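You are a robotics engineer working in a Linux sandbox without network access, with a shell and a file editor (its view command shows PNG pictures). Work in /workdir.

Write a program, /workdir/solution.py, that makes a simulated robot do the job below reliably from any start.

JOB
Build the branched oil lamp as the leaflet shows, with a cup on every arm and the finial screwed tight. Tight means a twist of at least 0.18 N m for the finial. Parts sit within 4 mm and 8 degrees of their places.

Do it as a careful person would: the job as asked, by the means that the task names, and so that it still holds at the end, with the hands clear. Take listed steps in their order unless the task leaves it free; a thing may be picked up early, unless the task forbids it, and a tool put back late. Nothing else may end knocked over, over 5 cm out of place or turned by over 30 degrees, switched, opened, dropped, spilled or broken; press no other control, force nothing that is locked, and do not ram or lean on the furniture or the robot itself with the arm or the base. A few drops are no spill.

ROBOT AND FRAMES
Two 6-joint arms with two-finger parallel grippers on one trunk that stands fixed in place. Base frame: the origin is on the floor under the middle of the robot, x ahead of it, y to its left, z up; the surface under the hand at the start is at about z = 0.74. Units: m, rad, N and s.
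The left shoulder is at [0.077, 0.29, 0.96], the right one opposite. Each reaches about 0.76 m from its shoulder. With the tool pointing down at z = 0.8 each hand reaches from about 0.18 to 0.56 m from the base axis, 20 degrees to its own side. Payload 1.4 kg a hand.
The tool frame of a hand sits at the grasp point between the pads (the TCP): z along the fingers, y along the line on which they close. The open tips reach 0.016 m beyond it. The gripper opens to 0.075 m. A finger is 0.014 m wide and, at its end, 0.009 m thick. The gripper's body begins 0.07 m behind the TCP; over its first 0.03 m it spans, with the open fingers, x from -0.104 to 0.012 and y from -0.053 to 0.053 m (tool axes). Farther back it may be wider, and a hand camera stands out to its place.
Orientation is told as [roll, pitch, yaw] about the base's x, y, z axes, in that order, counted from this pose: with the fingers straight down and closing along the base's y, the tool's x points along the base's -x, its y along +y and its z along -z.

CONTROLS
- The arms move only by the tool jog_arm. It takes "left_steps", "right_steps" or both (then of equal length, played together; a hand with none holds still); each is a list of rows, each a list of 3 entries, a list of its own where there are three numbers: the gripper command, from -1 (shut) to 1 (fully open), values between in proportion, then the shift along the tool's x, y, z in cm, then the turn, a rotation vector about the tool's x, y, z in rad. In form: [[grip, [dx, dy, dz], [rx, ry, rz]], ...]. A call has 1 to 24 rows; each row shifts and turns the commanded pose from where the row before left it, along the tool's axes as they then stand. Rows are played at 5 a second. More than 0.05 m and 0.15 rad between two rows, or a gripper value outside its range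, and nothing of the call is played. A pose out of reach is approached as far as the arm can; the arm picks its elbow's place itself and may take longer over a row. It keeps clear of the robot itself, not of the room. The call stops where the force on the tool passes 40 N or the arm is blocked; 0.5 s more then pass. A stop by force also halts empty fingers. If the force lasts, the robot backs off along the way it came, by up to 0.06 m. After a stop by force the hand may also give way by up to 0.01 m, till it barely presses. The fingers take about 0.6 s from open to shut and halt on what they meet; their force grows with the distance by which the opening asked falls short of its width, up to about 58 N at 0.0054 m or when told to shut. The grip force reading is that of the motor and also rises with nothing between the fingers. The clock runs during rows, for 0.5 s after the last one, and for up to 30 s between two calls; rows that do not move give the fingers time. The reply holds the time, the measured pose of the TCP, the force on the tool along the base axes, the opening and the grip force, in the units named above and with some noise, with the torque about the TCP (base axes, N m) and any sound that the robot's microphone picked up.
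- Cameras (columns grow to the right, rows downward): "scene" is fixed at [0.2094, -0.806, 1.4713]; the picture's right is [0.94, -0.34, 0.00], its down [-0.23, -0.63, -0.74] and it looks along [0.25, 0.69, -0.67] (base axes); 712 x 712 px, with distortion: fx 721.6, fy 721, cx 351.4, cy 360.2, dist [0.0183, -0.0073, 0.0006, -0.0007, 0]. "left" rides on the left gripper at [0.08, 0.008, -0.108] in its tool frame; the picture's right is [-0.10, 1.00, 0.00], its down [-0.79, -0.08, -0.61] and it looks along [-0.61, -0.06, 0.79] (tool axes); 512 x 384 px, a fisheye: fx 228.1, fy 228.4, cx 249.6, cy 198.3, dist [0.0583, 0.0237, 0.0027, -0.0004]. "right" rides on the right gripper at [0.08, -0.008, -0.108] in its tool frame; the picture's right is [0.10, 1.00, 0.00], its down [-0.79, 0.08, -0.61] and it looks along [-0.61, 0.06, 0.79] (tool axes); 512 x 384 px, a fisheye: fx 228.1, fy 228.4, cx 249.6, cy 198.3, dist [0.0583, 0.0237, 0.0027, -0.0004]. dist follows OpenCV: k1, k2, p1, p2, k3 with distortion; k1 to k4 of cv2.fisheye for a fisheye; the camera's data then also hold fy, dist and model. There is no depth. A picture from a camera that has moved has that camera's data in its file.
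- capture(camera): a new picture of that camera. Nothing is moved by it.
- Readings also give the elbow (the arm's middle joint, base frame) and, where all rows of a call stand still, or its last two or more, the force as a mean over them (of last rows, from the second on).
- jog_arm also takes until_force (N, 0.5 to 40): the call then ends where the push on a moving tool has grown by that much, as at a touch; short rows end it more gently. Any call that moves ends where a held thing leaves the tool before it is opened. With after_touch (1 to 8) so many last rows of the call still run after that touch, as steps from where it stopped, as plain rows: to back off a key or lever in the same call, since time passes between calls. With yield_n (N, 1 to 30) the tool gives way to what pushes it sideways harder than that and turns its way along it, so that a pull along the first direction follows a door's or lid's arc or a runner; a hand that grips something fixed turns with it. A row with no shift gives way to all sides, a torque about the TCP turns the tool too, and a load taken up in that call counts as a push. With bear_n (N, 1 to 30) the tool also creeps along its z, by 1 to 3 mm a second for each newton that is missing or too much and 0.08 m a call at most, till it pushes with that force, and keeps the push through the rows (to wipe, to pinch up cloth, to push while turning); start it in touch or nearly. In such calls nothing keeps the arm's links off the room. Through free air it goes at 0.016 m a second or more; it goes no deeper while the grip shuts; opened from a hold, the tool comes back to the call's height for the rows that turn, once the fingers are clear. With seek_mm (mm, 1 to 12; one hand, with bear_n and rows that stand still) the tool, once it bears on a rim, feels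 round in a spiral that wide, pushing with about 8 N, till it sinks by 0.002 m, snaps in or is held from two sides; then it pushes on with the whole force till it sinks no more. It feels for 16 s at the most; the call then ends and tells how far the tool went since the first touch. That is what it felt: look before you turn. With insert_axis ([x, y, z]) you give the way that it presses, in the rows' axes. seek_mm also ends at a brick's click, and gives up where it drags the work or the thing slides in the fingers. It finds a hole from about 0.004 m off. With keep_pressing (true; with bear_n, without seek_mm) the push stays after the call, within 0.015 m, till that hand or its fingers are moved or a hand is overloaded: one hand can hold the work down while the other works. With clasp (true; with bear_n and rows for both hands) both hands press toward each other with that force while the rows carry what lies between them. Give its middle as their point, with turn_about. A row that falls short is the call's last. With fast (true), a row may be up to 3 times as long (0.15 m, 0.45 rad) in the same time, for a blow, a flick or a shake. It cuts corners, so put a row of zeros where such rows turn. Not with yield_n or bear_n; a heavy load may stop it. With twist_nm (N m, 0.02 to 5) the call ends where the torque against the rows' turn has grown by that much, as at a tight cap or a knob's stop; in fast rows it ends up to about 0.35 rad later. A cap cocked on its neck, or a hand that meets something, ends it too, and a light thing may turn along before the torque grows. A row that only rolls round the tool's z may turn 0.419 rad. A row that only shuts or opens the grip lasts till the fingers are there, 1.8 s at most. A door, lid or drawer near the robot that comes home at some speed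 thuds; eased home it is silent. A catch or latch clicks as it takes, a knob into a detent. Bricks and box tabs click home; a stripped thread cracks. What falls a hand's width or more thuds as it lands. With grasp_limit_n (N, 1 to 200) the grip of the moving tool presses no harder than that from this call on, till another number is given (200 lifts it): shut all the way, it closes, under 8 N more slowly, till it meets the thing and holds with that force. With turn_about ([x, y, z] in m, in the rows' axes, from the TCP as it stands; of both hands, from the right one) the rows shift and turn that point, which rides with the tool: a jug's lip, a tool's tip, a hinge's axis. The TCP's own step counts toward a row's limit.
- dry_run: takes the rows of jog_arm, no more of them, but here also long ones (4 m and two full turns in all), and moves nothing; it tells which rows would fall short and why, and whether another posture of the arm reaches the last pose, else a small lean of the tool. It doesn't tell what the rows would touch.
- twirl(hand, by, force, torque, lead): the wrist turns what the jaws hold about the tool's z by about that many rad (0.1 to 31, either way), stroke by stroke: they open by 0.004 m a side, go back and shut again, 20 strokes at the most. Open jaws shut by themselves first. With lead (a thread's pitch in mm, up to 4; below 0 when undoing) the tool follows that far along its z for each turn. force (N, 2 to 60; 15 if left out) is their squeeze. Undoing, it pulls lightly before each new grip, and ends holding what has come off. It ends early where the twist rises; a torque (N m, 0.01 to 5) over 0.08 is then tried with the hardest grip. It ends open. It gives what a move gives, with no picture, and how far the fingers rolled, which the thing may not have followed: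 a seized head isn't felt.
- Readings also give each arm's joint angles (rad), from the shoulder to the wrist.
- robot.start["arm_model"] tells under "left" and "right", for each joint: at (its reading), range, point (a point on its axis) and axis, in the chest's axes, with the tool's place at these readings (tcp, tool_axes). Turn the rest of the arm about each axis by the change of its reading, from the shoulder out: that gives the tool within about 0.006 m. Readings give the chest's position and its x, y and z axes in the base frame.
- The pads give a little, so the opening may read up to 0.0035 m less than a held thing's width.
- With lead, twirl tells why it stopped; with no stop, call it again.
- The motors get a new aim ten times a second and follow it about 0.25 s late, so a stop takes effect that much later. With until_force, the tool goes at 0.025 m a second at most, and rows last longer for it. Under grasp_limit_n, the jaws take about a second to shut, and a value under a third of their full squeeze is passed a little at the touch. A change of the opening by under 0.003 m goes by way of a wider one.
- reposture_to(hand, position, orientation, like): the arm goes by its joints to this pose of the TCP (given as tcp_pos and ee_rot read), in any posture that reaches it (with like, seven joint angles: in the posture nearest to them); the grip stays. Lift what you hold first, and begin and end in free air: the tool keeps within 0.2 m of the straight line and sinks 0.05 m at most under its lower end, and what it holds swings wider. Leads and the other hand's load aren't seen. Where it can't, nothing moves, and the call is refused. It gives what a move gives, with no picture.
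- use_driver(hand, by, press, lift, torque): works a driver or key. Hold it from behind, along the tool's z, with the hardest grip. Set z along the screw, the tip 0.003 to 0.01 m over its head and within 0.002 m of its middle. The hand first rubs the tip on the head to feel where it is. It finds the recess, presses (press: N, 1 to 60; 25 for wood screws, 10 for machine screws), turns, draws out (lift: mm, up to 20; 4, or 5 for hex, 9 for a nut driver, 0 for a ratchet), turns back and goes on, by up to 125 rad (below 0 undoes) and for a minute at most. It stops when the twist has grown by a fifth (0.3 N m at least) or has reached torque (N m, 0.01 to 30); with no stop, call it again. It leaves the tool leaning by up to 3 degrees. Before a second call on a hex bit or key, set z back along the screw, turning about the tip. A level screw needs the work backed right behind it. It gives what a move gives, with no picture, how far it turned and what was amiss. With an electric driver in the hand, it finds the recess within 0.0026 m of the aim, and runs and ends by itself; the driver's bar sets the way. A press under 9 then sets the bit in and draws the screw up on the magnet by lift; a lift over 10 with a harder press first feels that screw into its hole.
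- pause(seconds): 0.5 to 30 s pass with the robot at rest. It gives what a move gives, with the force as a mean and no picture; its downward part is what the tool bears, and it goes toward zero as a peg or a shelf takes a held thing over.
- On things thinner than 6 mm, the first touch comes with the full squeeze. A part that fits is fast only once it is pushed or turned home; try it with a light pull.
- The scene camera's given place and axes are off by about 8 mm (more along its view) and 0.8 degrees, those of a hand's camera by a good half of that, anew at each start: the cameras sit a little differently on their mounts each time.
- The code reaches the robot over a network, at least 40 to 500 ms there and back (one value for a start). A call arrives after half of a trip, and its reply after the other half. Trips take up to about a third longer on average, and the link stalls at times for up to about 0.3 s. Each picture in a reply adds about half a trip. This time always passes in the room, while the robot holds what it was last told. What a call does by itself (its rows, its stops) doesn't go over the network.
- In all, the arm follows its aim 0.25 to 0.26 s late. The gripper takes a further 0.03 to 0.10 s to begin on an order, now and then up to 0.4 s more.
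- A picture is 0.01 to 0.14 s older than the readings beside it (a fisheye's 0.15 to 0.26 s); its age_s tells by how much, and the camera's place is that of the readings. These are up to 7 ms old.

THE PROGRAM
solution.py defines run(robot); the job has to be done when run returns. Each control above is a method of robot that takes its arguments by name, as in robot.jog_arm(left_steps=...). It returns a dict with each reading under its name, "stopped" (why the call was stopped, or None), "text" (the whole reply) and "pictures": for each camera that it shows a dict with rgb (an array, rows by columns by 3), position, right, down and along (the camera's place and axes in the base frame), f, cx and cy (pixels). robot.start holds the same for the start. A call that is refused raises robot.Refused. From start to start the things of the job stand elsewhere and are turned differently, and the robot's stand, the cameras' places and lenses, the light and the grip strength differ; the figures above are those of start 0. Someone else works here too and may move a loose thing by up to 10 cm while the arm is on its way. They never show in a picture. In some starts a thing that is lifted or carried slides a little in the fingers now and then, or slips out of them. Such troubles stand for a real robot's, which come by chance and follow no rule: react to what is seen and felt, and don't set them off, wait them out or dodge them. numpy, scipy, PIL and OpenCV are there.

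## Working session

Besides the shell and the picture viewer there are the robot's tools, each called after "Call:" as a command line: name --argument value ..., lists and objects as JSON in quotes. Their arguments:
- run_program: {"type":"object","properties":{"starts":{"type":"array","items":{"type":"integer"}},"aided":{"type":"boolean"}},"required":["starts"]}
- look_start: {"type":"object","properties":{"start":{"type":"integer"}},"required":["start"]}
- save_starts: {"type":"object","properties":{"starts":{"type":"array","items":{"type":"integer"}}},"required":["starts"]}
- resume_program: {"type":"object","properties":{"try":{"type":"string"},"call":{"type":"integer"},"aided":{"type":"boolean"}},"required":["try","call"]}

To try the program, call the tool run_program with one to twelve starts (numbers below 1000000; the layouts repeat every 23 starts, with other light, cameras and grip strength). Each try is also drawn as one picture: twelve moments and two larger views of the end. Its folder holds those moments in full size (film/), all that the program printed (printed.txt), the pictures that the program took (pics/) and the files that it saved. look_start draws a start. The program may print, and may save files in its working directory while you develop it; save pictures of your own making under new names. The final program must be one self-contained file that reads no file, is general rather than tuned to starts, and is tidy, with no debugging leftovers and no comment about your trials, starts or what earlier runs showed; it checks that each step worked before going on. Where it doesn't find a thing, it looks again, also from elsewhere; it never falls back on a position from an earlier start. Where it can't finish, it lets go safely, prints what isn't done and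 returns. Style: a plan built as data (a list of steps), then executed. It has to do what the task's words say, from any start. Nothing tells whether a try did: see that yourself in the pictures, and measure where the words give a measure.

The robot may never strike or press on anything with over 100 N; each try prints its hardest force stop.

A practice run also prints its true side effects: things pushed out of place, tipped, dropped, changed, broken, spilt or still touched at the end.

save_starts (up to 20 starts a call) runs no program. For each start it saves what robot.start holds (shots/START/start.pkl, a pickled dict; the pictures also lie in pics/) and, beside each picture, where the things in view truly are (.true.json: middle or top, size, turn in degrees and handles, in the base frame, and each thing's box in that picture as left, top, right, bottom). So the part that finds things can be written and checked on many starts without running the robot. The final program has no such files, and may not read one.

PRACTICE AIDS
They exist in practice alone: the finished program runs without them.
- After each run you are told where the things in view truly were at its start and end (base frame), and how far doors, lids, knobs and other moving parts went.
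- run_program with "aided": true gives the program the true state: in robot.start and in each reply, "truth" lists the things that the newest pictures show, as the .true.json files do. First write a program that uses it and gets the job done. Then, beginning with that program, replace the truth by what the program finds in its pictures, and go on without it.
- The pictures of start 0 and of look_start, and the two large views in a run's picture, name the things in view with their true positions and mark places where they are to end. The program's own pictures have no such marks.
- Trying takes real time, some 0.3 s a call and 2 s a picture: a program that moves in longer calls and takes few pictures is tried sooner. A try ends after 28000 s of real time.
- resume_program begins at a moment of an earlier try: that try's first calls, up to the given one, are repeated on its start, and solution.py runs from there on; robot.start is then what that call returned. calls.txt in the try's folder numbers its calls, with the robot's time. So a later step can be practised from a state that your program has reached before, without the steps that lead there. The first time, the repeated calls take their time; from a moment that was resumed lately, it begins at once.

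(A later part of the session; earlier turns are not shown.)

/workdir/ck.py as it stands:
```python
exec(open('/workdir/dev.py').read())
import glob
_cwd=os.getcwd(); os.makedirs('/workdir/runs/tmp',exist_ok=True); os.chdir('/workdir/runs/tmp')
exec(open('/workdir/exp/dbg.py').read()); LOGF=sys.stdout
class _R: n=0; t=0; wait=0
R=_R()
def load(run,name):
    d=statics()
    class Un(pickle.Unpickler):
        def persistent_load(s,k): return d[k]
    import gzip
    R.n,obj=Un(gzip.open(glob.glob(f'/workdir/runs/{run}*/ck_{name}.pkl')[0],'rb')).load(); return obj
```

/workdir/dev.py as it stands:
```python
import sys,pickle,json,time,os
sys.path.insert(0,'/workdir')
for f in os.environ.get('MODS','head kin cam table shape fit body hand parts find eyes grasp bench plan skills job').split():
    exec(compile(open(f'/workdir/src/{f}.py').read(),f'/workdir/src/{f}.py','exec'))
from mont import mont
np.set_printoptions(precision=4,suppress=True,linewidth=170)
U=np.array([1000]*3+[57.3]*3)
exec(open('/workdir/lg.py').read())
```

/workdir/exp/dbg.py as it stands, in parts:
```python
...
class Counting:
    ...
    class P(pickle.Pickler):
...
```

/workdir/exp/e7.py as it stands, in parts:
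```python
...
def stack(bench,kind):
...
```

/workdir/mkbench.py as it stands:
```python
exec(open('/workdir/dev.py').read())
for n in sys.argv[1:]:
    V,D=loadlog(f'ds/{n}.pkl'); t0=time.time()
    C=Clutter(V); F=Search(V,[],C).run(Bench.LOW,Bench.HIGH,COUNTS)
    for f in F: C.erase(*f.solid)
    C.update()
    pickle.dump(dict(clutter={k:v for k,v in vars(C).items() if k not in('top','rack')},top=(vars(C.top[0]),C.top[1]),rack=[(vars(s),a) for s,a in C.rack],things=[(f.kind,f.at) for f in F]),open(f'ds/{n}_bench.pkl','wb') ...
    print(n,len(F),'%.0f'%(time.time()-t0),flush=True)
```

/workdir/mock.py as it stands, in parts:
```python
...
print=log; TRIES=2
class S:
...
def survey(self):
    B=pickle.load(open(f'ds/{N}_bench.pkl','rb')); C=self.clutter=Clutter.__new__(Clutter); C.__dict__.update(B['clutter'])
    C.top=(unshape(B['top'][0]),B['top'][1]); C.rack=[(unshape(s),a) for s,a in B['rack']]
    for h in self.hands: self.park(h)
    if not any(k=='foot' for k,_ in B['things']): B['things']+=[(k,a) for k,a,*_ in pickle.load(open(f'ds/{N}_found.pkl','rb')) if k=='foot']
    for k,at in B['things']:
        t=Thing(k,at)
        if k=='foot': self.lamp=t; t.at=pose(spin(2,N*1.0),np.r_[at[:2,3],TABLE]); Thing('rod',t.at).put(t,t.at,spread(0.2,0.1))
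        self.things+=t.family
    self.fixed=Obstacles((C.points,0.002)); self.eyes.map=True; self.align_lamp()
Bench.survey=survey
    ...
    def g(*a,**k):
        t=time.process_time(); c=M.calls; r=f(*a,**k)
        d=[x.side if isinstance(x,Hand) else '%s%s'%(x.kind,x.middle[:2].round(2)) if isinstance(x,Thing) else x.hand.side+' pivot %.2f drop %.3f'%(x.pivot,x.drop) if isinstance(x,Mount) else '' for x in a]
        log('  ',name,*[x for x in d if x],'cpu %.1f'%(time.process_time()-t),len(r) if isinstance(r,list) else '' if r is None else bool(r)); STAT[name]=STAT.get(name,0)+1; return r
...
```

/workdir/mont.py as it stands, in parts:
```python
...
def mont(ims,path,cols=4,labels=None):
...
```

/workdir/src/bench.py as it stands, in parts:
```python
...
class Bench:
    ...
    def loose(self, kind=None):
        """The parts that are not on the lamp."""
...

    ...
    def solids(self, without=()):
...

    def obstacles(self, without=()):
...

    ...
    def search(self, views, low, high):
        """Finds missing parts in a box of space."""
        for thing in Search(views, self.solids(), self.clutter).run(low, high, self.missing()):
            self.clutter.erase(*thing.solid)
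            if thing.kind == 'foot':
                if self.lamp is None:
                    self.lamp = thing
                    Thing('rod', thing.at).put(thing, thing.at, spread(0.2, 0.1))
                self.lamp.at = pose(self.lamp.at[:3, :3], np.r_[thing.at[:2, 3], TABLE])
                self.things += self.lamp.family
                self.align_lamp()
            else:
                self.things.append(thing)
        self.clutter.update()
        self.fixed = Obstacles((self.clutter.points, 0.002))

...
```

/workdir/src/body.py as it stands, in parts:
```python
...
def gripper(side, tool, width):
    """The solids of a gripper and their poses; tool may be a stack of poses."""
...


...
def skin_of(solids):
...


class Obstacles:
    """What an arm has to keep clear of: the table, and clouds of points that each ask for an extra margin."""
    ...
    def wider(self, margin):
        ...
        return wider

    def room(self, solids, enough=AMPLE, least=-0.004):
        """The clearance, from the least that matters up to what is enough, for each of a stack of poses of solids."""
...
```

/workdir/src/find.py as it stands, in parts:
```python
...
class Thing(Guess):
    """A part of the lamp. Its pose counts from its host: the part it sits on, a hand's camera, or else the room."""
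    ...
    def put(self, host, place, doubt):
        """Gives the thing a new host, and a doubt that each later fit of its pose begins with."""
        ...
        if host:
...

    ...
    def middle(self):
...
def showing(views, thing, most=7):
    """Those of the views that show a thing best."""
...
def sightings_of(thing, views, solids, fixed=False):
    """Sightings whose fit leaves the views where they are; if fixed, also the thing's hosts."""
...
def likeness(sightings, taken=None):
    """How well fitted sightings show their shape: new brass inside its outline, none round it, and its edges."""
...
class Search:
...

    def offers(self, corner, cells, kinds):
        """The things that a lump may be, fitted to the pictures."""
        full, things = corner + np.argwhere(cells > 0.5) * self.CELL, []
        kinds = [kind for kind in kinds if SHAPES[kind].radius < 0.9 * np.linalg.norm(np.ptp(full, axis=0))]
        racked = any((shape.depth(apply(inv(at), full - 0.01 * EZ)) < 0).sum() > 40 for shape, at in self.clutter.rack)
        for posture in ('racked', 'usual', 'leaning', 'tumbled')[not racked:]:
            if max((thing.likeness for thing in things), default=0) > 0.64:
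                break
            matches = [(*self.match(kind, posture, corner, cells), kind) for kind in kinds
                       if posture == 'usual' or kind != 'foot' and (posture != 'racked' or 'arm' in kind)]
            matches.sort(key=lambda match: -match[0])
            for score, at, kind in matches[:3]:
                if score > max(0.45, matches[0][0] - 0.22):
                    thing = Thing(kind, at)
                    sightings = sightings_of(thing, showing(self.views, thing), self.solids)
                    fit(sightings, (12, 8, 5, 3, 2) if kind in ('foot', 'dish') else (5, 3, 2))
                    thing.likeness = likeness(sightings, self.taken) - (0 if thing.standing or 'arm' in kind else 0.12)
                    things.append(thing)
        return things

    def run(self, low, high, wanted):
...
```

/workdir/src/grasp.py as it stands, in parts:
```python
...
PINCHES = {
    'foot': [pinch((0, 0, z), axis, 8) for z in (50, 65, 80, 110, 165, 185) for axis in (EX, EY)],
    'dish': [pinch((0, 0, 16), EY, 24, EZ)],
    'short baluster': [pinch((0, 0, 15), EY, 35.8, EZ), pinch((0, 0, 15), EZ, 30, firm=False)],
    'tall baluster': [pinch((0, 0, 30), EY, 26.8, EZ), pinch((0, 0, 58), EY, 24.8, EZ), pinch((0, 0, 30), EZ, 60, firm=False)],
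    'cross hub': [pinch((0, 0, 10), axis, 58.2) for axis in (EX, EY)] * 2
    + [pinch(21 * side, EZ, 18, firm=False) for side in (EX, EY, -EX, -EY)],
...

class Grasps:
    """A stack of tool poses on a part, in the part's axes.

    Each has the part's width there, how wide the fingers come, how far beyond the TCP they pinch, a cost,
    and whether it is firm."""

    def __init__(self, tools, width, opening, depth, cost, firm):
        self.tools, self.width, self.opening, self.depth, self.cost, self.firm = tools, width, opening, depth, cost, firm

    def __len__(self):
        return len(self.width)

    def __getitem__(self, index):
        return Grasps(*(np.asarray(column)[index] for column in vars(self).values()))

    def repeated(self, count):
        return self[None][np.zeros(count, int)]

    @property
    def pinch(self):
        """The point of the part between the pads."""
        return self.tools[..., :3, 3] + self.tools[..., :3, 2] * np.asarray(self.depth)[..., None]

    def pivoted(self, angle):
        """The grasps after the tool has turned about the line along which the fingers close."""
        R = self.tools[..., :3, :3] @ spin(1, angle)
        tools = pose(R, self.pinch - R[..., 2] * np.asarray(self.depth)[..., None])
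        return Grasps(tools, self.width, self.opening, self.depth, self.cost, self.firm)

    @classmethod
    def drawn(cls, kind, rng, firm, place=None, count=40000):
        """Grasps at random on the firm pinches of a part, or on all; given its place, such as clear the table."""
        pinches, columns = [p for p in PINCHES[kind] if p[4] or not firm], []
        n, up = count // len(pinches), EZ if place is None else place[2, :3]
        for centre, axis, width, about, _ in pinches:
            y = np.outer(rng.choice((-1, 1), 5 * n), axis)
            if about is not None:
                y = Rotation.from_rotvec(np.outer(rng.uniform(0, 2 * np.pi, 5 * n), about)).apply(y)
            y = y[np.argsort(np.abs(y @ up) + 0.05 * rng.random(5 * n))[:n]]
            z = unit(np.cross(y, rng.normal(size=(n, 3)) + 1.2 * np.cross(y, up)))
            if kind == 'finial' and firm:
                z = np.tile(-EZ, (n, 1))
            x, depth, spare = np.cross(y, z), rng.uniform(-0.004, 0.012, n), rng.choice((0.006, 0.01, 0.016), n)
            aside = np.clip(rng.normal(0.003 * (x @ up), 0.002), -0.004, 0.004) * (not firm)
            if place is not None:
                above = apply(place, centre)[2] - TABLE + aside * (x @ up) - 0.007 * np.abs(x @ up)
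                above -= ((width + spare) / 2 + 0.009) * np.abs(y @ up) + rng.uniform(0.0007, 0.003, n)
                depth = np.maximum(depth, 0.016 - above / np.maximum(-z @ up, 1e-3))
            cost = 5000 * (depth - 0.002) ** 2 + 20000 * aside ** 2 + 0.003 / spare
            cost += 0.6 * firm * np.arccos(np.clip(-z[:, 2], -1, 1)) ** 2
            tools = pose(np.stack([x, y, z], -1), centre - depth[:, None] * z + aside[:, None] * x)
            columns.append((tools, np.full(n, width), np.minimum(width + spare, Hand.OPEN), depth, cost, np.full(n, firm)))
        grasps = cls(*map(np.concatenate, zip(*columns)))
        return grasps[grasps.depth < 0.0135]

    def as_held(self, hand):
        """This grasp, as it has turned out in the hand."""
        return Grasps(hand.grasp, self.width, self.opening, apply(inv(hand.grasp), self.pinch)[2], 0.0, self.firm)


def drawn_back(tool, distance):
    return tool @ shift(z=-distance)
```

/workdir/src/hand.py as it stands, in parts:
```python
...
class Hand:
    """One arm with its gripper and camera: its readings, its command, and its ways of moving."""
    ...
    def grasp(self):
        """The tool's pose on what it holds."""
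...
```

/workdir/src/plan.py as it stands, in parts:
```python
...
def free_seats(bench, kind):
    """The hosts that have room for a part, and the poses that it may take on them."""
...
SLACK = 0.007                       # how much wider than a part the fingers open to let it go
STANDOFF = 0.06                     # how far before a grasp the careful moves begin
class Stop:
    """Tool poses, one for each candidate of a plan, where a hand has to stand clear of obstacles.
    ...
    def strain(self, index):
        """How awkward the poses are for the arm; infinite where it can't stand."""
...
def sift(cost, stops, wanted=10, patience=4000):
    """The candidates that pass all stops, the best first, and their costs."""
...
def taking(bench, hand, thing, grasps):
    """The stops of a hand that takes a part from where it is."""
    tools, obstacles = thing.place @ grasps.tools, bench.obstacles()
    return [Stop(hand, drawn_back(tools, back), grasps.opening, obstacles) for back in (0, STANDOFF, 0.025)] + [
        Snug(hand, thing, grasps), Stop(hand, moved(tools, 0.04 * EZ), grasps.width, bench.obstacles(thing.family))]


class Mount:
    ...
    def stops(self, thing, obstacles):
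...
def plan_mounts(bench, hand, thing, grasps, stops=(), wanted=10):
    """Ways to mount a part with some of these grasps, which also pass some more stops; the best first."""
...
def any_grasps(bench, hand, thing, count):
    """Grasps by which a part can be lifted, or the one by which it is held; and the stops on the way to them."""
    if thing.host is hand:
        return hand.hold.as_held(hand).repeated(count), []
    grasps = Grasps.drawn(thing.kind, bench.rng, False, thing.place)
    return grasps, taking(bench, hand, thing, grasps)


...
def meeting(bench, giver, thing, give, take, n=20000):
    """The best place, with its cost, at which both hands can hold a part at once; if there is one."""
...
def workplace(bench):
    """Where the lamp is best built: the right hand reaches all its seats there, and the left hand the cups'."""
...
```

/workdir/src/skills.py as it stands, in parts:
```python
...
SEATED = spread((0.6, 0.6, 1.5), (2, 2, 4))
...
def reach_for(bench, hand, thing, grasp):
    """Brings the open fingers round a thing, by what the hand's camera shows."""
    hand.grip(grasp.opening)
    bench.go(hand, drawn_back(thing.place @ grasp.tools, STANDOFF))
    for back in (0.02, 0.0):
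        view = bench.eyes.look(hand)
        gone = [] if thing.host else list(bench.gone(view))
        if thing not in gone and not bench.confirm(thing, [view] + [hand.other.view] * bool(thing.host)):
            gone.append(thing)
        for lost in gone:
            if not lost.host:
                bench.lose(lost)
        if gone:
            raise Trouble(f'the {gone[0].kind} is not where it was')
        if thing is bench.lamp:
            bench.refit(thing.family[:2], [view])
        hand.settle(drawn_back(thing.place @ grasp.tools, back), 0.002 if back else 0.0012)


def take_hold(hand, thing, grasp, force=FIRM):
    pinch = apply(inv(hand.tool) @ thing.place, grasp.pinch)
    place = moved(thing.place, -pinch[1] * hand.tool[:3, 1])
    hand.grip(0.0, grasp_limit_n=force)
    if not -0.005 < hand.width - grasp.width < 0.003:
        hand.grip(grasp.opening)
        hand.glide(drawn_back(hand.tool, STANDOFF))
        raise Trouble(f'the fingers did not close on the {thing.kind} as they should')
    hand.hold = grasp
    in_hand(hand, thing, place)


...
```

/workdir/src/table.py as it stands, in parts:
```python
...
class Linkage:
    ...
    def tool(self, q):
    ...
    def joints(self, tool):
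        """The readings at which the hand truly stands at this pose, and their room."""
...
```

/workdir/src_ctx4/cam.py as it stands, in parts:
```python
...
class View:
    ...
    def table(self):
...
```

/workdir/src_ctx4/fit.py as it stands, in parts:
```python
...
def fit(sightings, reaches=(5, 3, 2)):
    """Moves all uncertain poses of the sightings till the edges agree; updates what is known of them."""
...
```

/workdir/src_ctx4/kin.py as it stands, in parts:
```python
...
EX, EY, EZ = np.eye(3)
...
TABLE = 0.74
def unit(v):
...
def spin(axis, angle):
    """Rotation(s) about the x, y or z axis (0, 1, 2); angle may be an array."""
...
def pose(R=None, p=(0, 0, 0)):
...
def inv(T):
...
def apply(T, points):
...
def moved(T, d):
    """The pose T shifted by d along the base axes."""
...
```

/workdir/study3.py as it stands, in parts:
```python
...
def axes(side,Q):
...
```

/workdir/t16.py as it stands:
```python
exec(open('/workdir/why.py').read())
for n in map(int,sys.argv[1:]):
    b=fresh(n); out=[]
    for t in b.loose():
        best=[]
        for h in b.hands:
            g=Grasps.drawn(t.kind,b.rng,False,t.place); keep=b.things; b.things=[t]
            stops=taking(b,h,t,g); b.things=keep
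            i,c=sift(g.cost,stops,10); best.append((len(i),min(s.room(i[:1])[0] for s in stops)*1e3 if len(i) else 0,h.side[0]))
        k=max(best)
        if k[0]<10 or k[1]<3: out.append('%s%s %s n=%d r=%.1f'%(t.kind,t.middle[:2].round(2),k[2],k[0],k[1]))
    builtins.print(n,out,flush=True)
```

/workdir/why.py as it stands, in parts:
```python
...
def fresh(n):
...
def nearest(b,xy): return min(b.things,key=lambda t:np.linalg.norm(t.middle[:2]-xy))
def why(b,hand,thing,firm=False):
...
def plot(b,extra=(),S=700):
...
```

View /workdir/v/m.png

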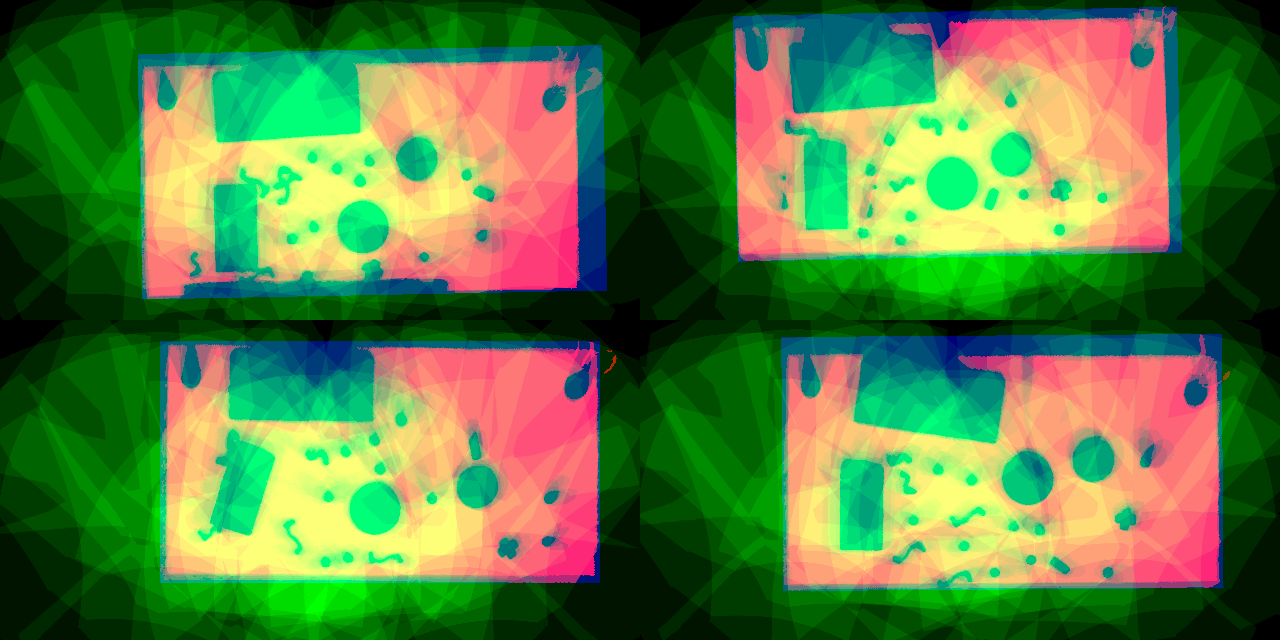

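```bash
cd /workdir; export OMP_NUM_THREADS=1; sed -i '1s/.*/exec(open("\/workdir\/ck.py").read()); os.chdir("\/workdir")/' t19.py; python3 t19.py
```

```text
[0.69 1.31 0.04]
[ 0.56 -0.21  0.74] [[0.555, -0.211, 0.849]]
[ 0.56 -0.21  0.74] 0.6433576303824142 [(np.float64(0.94), 211), (np.float64(0.92), 217), (np.float64(0.87), 223), (np.float64(0.91), 221), (np.float64(0.95), 222), (np.float64(0.67), 226), (np.float64(0.74), 227)]
[ 0.56 -0.21  0.74] 0.6331022800644907 [(np.float64(0.86), 211), (np.float64(0.88), 218), (np.float64(0.83), 223), (np.float64(0.9), 221), (np.float64(0.95), 222), (np.float64(0.72), 227), (np.float64(0.76), 226)]
```

View /workdir/v/m.png

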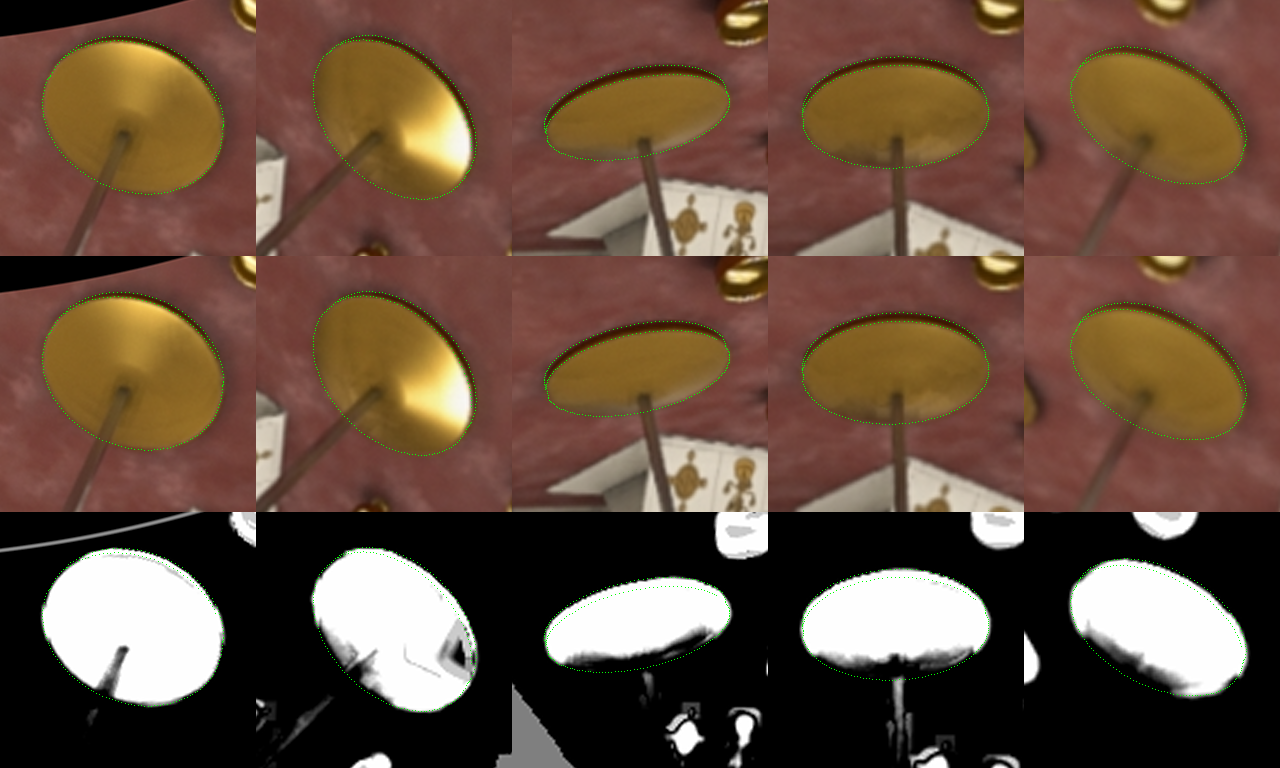

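```bash
cd /workdir; export OMP_NUM_THREADS=1; python3 - <<'E'
s=open('src/find.py').read()
old=s[s.index("                    thing = Thing(kind, at)\n"):s.index("        return things\n")]
s=s.replace(old,"""                    things.append(self.fitted(kind, at))
                    if 0.15 < things[-1].likeness < 0.6:
                        things.append(self.fitted(kind, things[-1].at))
""")
s=s.replace("""    def offers(self, corner, cells, kinds):""","""    def fitted(self, kind, at):
        thing = Thing(kind, at)
        sightings = sightings_of(thing, showing(self.views, thing), self.solids)
        fit(sightings, (12,) + WIDE if kind in ('foot', 'dish') else WIDE[1:])
        thing.likeness = likeness(sightings, self.taken) - (0 if thing.standing or 'arm' in kind else 0.12)
        return thing

    def offers(self, corner, cells, kinds):""")
open('src/find.py','w').write(s)
E
(python3 mkbench.py $(seq 35 45) > v/b.txt 2>&1 & python3 mkbench.py $(seq 23 34) > v/a.txt 2>&1; wait);  cat v/a.txt v/b.txt | tr '\n' ';'
```

```text
23 20 28;24 20 28;25 20 31;26 20 31;27 20 26;28 20 26;29 20 25;30 20 32;31 20 38;32 20 34;33 20 24;34 20 27;35 20 37;36 20 32;37 20 33;38 20 35;39 20 25;40 20 32;41 20 37;42 20 34;43 20 31;44 20 25;45 20 36;
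```

```bash
cd /workdir; export OMP_NUM_THREADS=1; sed -i 's/if k\[0\]<10 or k\[1\]<3:/if k[0]<10:/' t16.py; (python3 t16.py $(seq 23 34) > v/a.txt 2>&1 &  python3 t16.py $(seq 35 45) > v/b.txt 2>&1; wait); cat v/a.txt v/b.txt | grep -v '\[\]'
```

```text
28 ['long arm[0.65 0.19] l n=3 r=2.3']
30 ['short arm[0.65 0.14] r n=0 r=0.0']
32 ['short arm[0.29 0.19] r n=0 r=0.0', 'long arm[0.64 0.03] l n=8 r=3.5']
39 ['short arm[0.62 0.01] r n=0 r=0.0', 'long arm[0.65 0.28] l n=5 r=2.8']
41 ['short arm[0.66 0.09] l n=3 r=2.1', 'long arm[0.64 0.47] r n=0 r=0.0']
```

```bash
cd /workdir; export OMP_NUM_THREADS=1; python3 - <<'E'
s=open('src/grasp.py').read()
i=s.index("class Grasps:"); j=s.index("def drawn_back")
new='''class Grasps:
    """A stack of tool poses on a part, in the part's axes.

    Each has the part's width there, how wide the fingers come, how far beyond the TCP they pinch, a cost, whether it is
    firm, and the pose in which the fingers come: a lying arm may be met askew, for they turn it as they close."""

    def __init__(self, tools, width, opening, depth, cost, firm, start=None):
        self.tools, self.width, self.opening, self.depth, self.cost, self.firm = tools, width, opening, depth, cost, firm
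        self.start = tools if start is None else start

    def __len__(self):
        return len(self.width)

    def __getitem__(self, index):
        return Grasps(*(np.asarray(column)[index] for column in vars(self).values()))

    def repeated(self, count):
        return self[None][np.zeros(count, int)]

    @property
    def pinch(self):
        """The point of the part between the pads."""
        return self.tools[..., :3, 3] + self.tools[..., :3, 2] * np.asarray(self.depth)[..., None]

    def pivoted(self, angle):
        """The grasps after the tool has turned about the line along which the fingers close."""
        R = self.tools[..., :3, :3] @ spin(1, angle)
        tools = pose(R, self.pinch - R[..., 2] * np.asarray(self.depth)[..., None])
        return Grasps(tools, self.width, self.opening, self.depth, self.cost, self.firm)

    @classmethod
    def drawn(cls, kind, rng, firm, place=None, count=40000):
        """Grasps at random on the firm pinches of a part, or on all; given its place, such as clear the table."""
        pinches, columns = [p for p in PINCHES[kind] if p[4] or not firm], []
        n, up = count // len(pinches), EZ if place is None else place[2, :3]
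        for centre, axis, width, about, _ in pinches:
            y = np.outer(rng.choice((-1, 1), 5 * n), axis)
            if about is not None:
                y = Rotation.from_rotvec(np.outer(rng.uniform(0, 2 * np.pi, 5 * n), about)).apply(y)
            y = y[np.argsort(np.abs(y @ up) + 0.05 * rng.random(5 * n))[:n]]
            z = unit(np.cross(y, rng.normal(size=(n, 3)) + 1.2 * np.cross(y, up)))
            if kind == 'finial' and firm:
                z = np.tile(-EZ, (n, 1))
            x, depth, spare = np.cross(y, z), rng.uniform(-0.004, 0.012, n), rng.choice((0.006, 0.01, 0.016), n)
            aside = np.clip(rng.normal(0.003 * (x @ up), 0.002), -0.004, 0.004) * (not firm)
            skew = rng.uniform(-0.75, 0.75, n) * rng.integers(0, 2, n) * ('arm' in kind and about is not None)
            opening = np.minimum(width + spare + 0.025 * np.abs(skew), Hand.OPEN)
            if place is not None:
                above = apply(place, centre)[2] - TABLE + aside * (x @ up) - 0.007 * np.abs(x @ up)
                above -= (opening / 2 + 0.009) * np.abs(y @ up) + rng.uniform(0.0007, 0.003, n)
                depth = np.maximum(depth, 0.016 - above / np.maximum(-z @ up, 1e-3))
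            cost = 5000 * (depth - 0.002) ** 2 + 20000 * aside ** 2 + 0.003 / spare + 2 * np.abs(skew)
            cost += 0.6 * firm * np.arccos(np.clip(-z[:, 2], -1, 1)) ** 2
            tools = pose(np.stack([x, y, z], -1), aside[:, None] * x - depth[:, None] * z)
            start = pose(Rotation.from_rotvec(np.outer(skew, up)).as_matrix(), centre) @ tools
            columns.append((moved(tools, centre), np.full(n, width), opening, depth, cost, np.full(n, firm), start))
        grasps = cls(*map(np.concatenate, zip(*columns)))
        return grasps[grasps.depth < 0.0135]

    def as_held(self, hand):
        """This grasp, as it has turned out in the hand."""
        return Grasps(hand.grasp, self.width, self.opening, apply(inv(hand.grasp), self.pinch)[2], 0.0, self.firm)


'''
s=s[:i]+new+s[j:]; open('src/grasp.py','w').write(s)
s=open('src/plan.py').read()
s=s.replace("tools, obstacles = thing.place @ grasps.tools, bench.obstacles()","tools, obstacles = thing.place @ grasps.start, bench.obstacles()")
s=s.replace("grasps = Grasps.drawn(thing.kind, bench.rng, False, thing.place)","grasps = Grasps.drawn(thing.kind, bench.rng, False, thing.place, 80000)")
open('src/plan.py','w').write(s)
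s=open('src/skills.py').read()
s=s.replace("drawn_back(thing.place @ grasp.tools, STANDOFF)","drawn_back(thing.place @ grasp.start, STANDOFF)").replace("drawn_back(thing.place @ grasp.tools, back)","drawn_back(thing.place @ grasp.start, back)")
s=s.replace("""    pinch = apply(inv(hand.tool) @ thing.place, grasp.pinch)
    place = moved(thing.place, -pinch[1] * hand.tool[:3, 1])
""","""    place = thing.place @ grasp.start @ inv(grasp.tools)
    place = moved(place, -apply(inv(hand.tool) @ place, grasp.pinch)[1] * hand.tool[:3, 1])
""")
open('src/skills.py','w').write(s)
s=open('src/bench.py').read(); s=s.replace("(self.clutter.points, 0.002)","(self.clutter.points, 0.001)"); open('src/bench.py','w').write(s)
E
sed -i 's/C.points,0.002/C.points,0.001/' mock.py; sed -i 's/Grasps.drawn(t.kind,b.rng,False,t.place)/Grasps.drawn(t.kind,b.rng,False,t.place,80000)/' t16.py;  (python3 t16.py 28 30 32 > v/a.txt 2>&1 &  python3 t16.py 39 41 > v/b.txt 2>&1; wait); cat v/a.txt v/b.txt
cat > t20.py <<'E'
exec(open('/workdir/why.py').read())
b=fresh(32); t=nearest(b,(0.29,0.19)); print(t.at); why(b,b.hands[0],t)
b=fresh(26)
def build(kinds):
    for k in kinds:
        t=b.loose(k)[0]; host,s=free_seats(b,k)[0]; t.put(host,host.place@s,SEATED)
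b.lamp.at=pose(spin(2,0.45),workplace(b)); build(['dish','short baluster','cross hub'])
for rep in range(2):
  for t in b.loose('long arm')+b.loose('short arm')[:0]:
    giver=b.hands[0]; t0=time.time()
    mounts=plan_mounts(b,giver.other,t,Grasps.drawn(t.kind,b.rng,True),wanted=5); gives,stops=any_grasps(b,giver,t,1); out=[]
    for _,way in mounts[:8]:
        take=way.grasps
        bulk=[solid for back in (0,0.015,0.03,STANDOFF) for width in (take.width,take.opening) for solid in gripper('right',drawn_back(take.tools,back),width)]
        near=Obstacles((skin_of(bulk),0.001),table=False)
        apart=[Stop(giver,drawn_back(gives.tools,back),gives.width+SLACK,near) for back in (0,0.015,0.04)]
        I,C=sift(gives.cost,apart[:1]+stops+apart[1:],4,1500)
        out.append('%s:%d%s'%(np.degrees(np.arctan2(take.tools[0,2],-take.tools[2,2])).round(),len(I),[len(meeting(b,giver,t,gives[k],take)) for k in I[:4]]))
    print(t.middle.round(2),t.at[2,:3].round(1),len(mounts),*out,'%.1f'%(time.time()-t0))
E
python3 t20.py
```

```text
28 []
30 ['short arm[0.65 0.14] l n=2 r=4.3']
32 ['short arm[0.29 0.19] r n=0 r=0.0']
39 ['short arm[0.62 0.01] l n=4 r=2.0', 'long arm[0.65 0.28] l n=7 r=3.1']
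41 ['long arm[0.64 0.47] r n=0 r=0.0']
8 [[-0.1965 -0.1736  0.965   0.2888]
 [ 0.9797  0.004   0.2002  0.1654]
 [-0.0387  0.9848  0.1692  0.7468]
 [ 0.      0.      0.      1.    ]]
32 left short arm [0.292 0.193 0.747] 8440 3550 3451 3451 3451 3451 | table 1489(5.0) fixed 1(2.0) self 25(4.5) others 1437(5.0) 0 0 0 0 0
8 [ 0.66 -0.02  0.75] [ 0.1  1.  -0. ] 19 -3.0:0[] -4.0:0[] -4.0:0[] -5.0:0[] -6.0:0[] -3.0:0[] -8.0:0[] -10.0:0[] 2.0
8 [0.63 0.12 0.75] [0.  1.  0.2] 19 -4.0:36[1, 1, 1, 1] -3.0:36[1, 1, 1, 1] -2.0:36[1, 1, 1, 1] -7.0:36[1, 1, 1, 1] -5.0:36[1, 1, 1, 1] -5.0:36[1, 1, 1, 1] -3.0:36[1, 1, 1, 1] -3.0:36[1, 1, 1, 1] 7.6
8 [0.36 0.22 0.75] [-0.  -1.   0.1] 19 -1.0:20[1, 1, 1, 1] -4.0:20[1, 1, 0, 0] -1.0:20[1, 1, 1, 1] -2.0:20[0, 1, 0, 0] -3.0:20[0, 1, 1, 0] -5.0:20[0, 1, 0, 0] -3.0:20[0, 1, 1, 0] -10.0:20[0, 0, 0, 0] 6.3
8 [0.43 0.28 0.77] [-0. -0.  1.] 43 -3.0:0[] -7.0:0[] -1.0:0[] -4.0:0[] -4.0:0[] -3.0:0[] -5.0:0[] -16.0:0[] 24.8
8 [ 0.66 -0.02  0.75] [ 0.1  1.  -0. ] 18 -7.0:0[] -5.0:0[] -4.0:0[] -2.0:0[] -2.0:0[] -4.0:0[] 0.0:0[] 0.0:0[] 2.0
8 [0.63 0.12 0.75] [0.  1.  0.2] 16 -8.0:33[1, 1, 1, 1] -0.0:33[1, 1, 1, 1] -2.0:33[1, 1, 1, 1] -1.0:33[1, 1, 1, 1] -13.0:27[1, 1, 1, 1] -3.0:33[1, 1, 1, 1] -7.0:33[1, 1, 1, 1] -2.0:33[1, 1, 1, 1] 7.2
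8 [0.36 0.22 0.75] [-0.  -1.   0.1] 53 -1.0:17[1, 1, 1, 1] -6.0:17[0, 0, 0, 0] -5.0:17[0, 0, 0, 0] -12.0:17[0, 0, 0, 0] -15.0:12[0, 0, 0, 0] -7.0:17[0, 0, 0, 0] -7.0:17[0, 1, 0, 0] -4.0:17[0, 1, 1, 0] 8.5
8 [0.43 0.28 0.77] [-0. -0.  1.] 19 -3.0:0[] -6.0:0[] -5.0:0[] -13.0:0[] -2.0:0[] -6.0:0[] -4.0:0[] -0.0:0[] 23.0
```

```bash
cd /workdir; export OMP_NUM_THREADS=1; cat > t21.py <<'E'
exec(open('/workdir/why.py').read())
b=fresh(26)
def build(kinds):
    for k in kinds:
        t=b.loose(k)[0]; host,s=free_seats(b,k)[0]; t.put(host,host.place@s,SEATED)
b.lamp.at=pose(spin(2,0.45),workplace(b)); build(['dish','short baluster','cross hub'])
t=b.loose('long arm')[0]; giver,taker=b.hands; rng=b.rng; n=100000
take=plan_mounts(b,taker,t,Grasps.drawn(t.kind,b.rng,True),wanted=5)[0][1].grasps; print(take.tools.round(2)); obs=b.obstacles([t]).wider(0.012)
R,mid=Rotation.random(n,rng).as_matrix(),rng.uniform((0.22,-0.2,0.05),(0.58,0.35,0.35),(n,3)); places=pose(R,mid+TABLE*EZ-R@t.shape.middle)
s0=Stop(taker,places@take.tools,np.full(n,0.02),obs); ok=np.nonzero(np.isfinite(s0.strain(np.arange(n))))[0]; print(len(ok))
for side in (1,-1):
  for flip in (1,-1):
    for tilt in (-0.5,0,0.5):
      for kind in ('tube','disc'):
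        z=np.array([0,-side,0.]); y=flip*(EZ if kind=='tube' else EX); T=pose(np.c_[np.cross(y,z),y,z]@spin(1,tilt),(0.06 if kind=='tube' else 0.085,0,0.007 if kind=='tube' else 0.024))
        near=Obstacles((skin_of([s for back in (0,0.03,0.06) for s in gripper('right',drawn_back(take.tools,back),0.02)]),0.001),table=False)
        ap=near.room(gripper('left',T[None],np.array([0.02])))[0]
        s1=Stop(giver,places@T,np.full(n,0.02),obs); i=ok[np.isfinite(s1.strain(ok))]; j=i[:300]
        if len(j): j=j[(s0.room(j)>0.002)&(s1.room(j)>0.002)]
        good=0;P=[]
        for k in j[:30]:
            q={h:h.joints(places[k]@g)[0] for h,g in ((giver,T),(taker,take.tools))}
            limbs={h:Obstacles((skin_of(h.solids(q[h])),0),table=False) for h in q}
            if all(limbs[h.other].room(h.solids(q[h][None])[8:])[0]>0.02 for h in q): good+=1; P.append(mid[k])
        if ap>0: print(side,flip,tilt,kind,'apart %.0f'%(ap*1e3),'ik',len(i),'room',len(j),'limbs',good,'/',min(len(j),30),np.percentile(P,[10,90],axis=0).T.round(2).tolist() if P else '')
E
python3 t21.py
```

```text
8 [[-1.    0.   -0.05  0.  ]
 [ 0.    1.    0.    0.  ]
 [ 0.05  0.   -1.    0.02]
 [ 0.    0.    0.    1.  ]]
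8 10686
8 1 1 -0.5 tube apart 12 ik 759 room 76 limbs 29 / 30 [[0.26, 0.53], [-0.12, 0.22], [0.12, 0.31]]
8 1 1 -0.5 disc apart 11 ik 1804 room 175 limbs 30 / 30 [[0.26, 0.51], [-0.15, 0.24], [0.12, 0.32]]
8 1 1 0 tube apart 1 ik 770 room 66 limbs 29 / 30 [[0.24, 0.52], [-0.11, 0.21], [0.11, 0.31]]
8 1 -1 -0.5 tube apart 5 ik 3054 room 158 limbs 30 / 30 [[0.27, 0.48], [-0.09, 0.27], [0.13, 0.32]]
8 1 -1 0 tube apart 13 ik 3279 room 158 limbs 30 / 30 [[0.27, 0.48], [-0.07, 0.28], [0.1, 0.31]]
8 1 -1 0 disc apart 15 ik 1901 room 156 limbs 16 / 30 [[0.39, 0.51], [-0.06, 0.27], [0.11, 0.31]]
8 1 -1 0.5 tube apart 13 ik 3152 room 161 limbs 29 / 30 [[0.27, 0.53], [-0.07, 0.29], [0.13, 0.3]]
8 1 -1 0.5 disc apart 12 ik 1164 room 168 limbs 30 / 30 [[0.28, 0.51], [-0.06, 0.3], [0.18, 0.33]]
8 -1 1 -0.5 tube apart 5 ik 256 room 15 limbs 14 / 15 [[0.32, 0.5], [-0.12, 0.2], [0.14, 0.31]]
8 -1 1 0 tube apart 13 ik 224 room 27 limbs 25 / 27 [[0.29, 0.5], [0.02, 0.26], [0.11, 0.24]]
8 -1 1 0 disc apart 15 ik 770 room 108 limbs 19 / 30 [[0.28, 0.51], [-0.05, 0.21], [0.12, 0.31]]
8 -1 1 0.5 tube apart 13 ik 308 room 78 limbs 29 / 30 [[0.27, 0.5], [-0.02, 0.28], [0.11, 0.28]]
8 -1 1 0.5 disc apart 12 ik 371 room 126 limbs 30 / 30 [[0.26, 0.51], [-0.11, 0.31], [0.11, 0.31]]
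8 -1 -1 -0.5 tube apart 12 ik 1534 room 139 limbs 30 / 30 [[0.26, 0.47], [-0.02, 0.28], [0.11, 0.3]]
8 -1 -1 -0.5 disc apart 11 ik 354 room 151 limbs 30 / 30 [[0.26, 0.48], [-0.12, 0.24], [0.12, 0.31]]
8 -1 -1 0 tube apart 1 ik 792 room 112 limbs 30 / 30 [[0.26, 0.42], [-0.04, 0.27], [0.1, 0.3]]
```

```bash
cd /workdir; export OMP_NUM_THREADS=1; cat > t22.py <<'E'
exec(open('/workdir/why.py').read())
ims=[]
for n,xy in ((41,(0.64,0.47)),(32,(0.29,0.19)),(30,(0.65,0.14)),(39,(0.62,0.01))):
    b=fresh(n); t=nearest(b,xy); h=b.hands[0]; keep=b.fixed; P=b.clutter.points; b.things=[t]; out=[]
    for name,pts in (('all',P),('rack',skin_of(b.clutter.rack)),('none',P[:0])):
      for grace in (0,0.0015):
        b.fixed=Obstacles((pts,0.001)); g=Grasps.drawn(t.kind,b.rng,False,t.place,80000); stops=taking(b,h,t,g)
        for s in stops[:3]: s.obstacles=s.obstacles.wider(-grace)
        i,c=sift(g.cost,stops,10); out.append((name,grace,len(i)))
    print(n,out); b.fixed=keep
    im=plot(b,S=2000); u,v=int((0.7-xy[1])*2000),int((0.85-xy[0])*2000); ims.append(im[max(v-300,0):max(v-300,0)+500,u-250:u+250])
mont(ims,'v/m.png',4)
E
python3 t22.py
```

```text
10 41 [('all', 0, 0), ('all', 0.0015, 3), ('rack', 0, 43), ('rack', 0.0015, 79), ('none', 0, 33), ('none', 0.0015, 45)]
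8 32 [('all', 0, 0), ('all', 0.0015, 0), ('rack', 0, 0), ('rack', 0.0015, 2), ('none', 0, 46), ('none', 0.0015, 58)]
8 30 [('all', 0, 1), ('all', 0.0015, 4), ('rack', 0, 5), ('rack', 0.0015, 4), ('none', 0, 2), ('none', 0.0015, 6)]
8 39 [('all', 0, 3), ('all', 0.0015, 36), ('rack', 0, 1), ('rack', 0.0015, 34), ('none', 0, 12), ('none', 0.0015, 40)]
```

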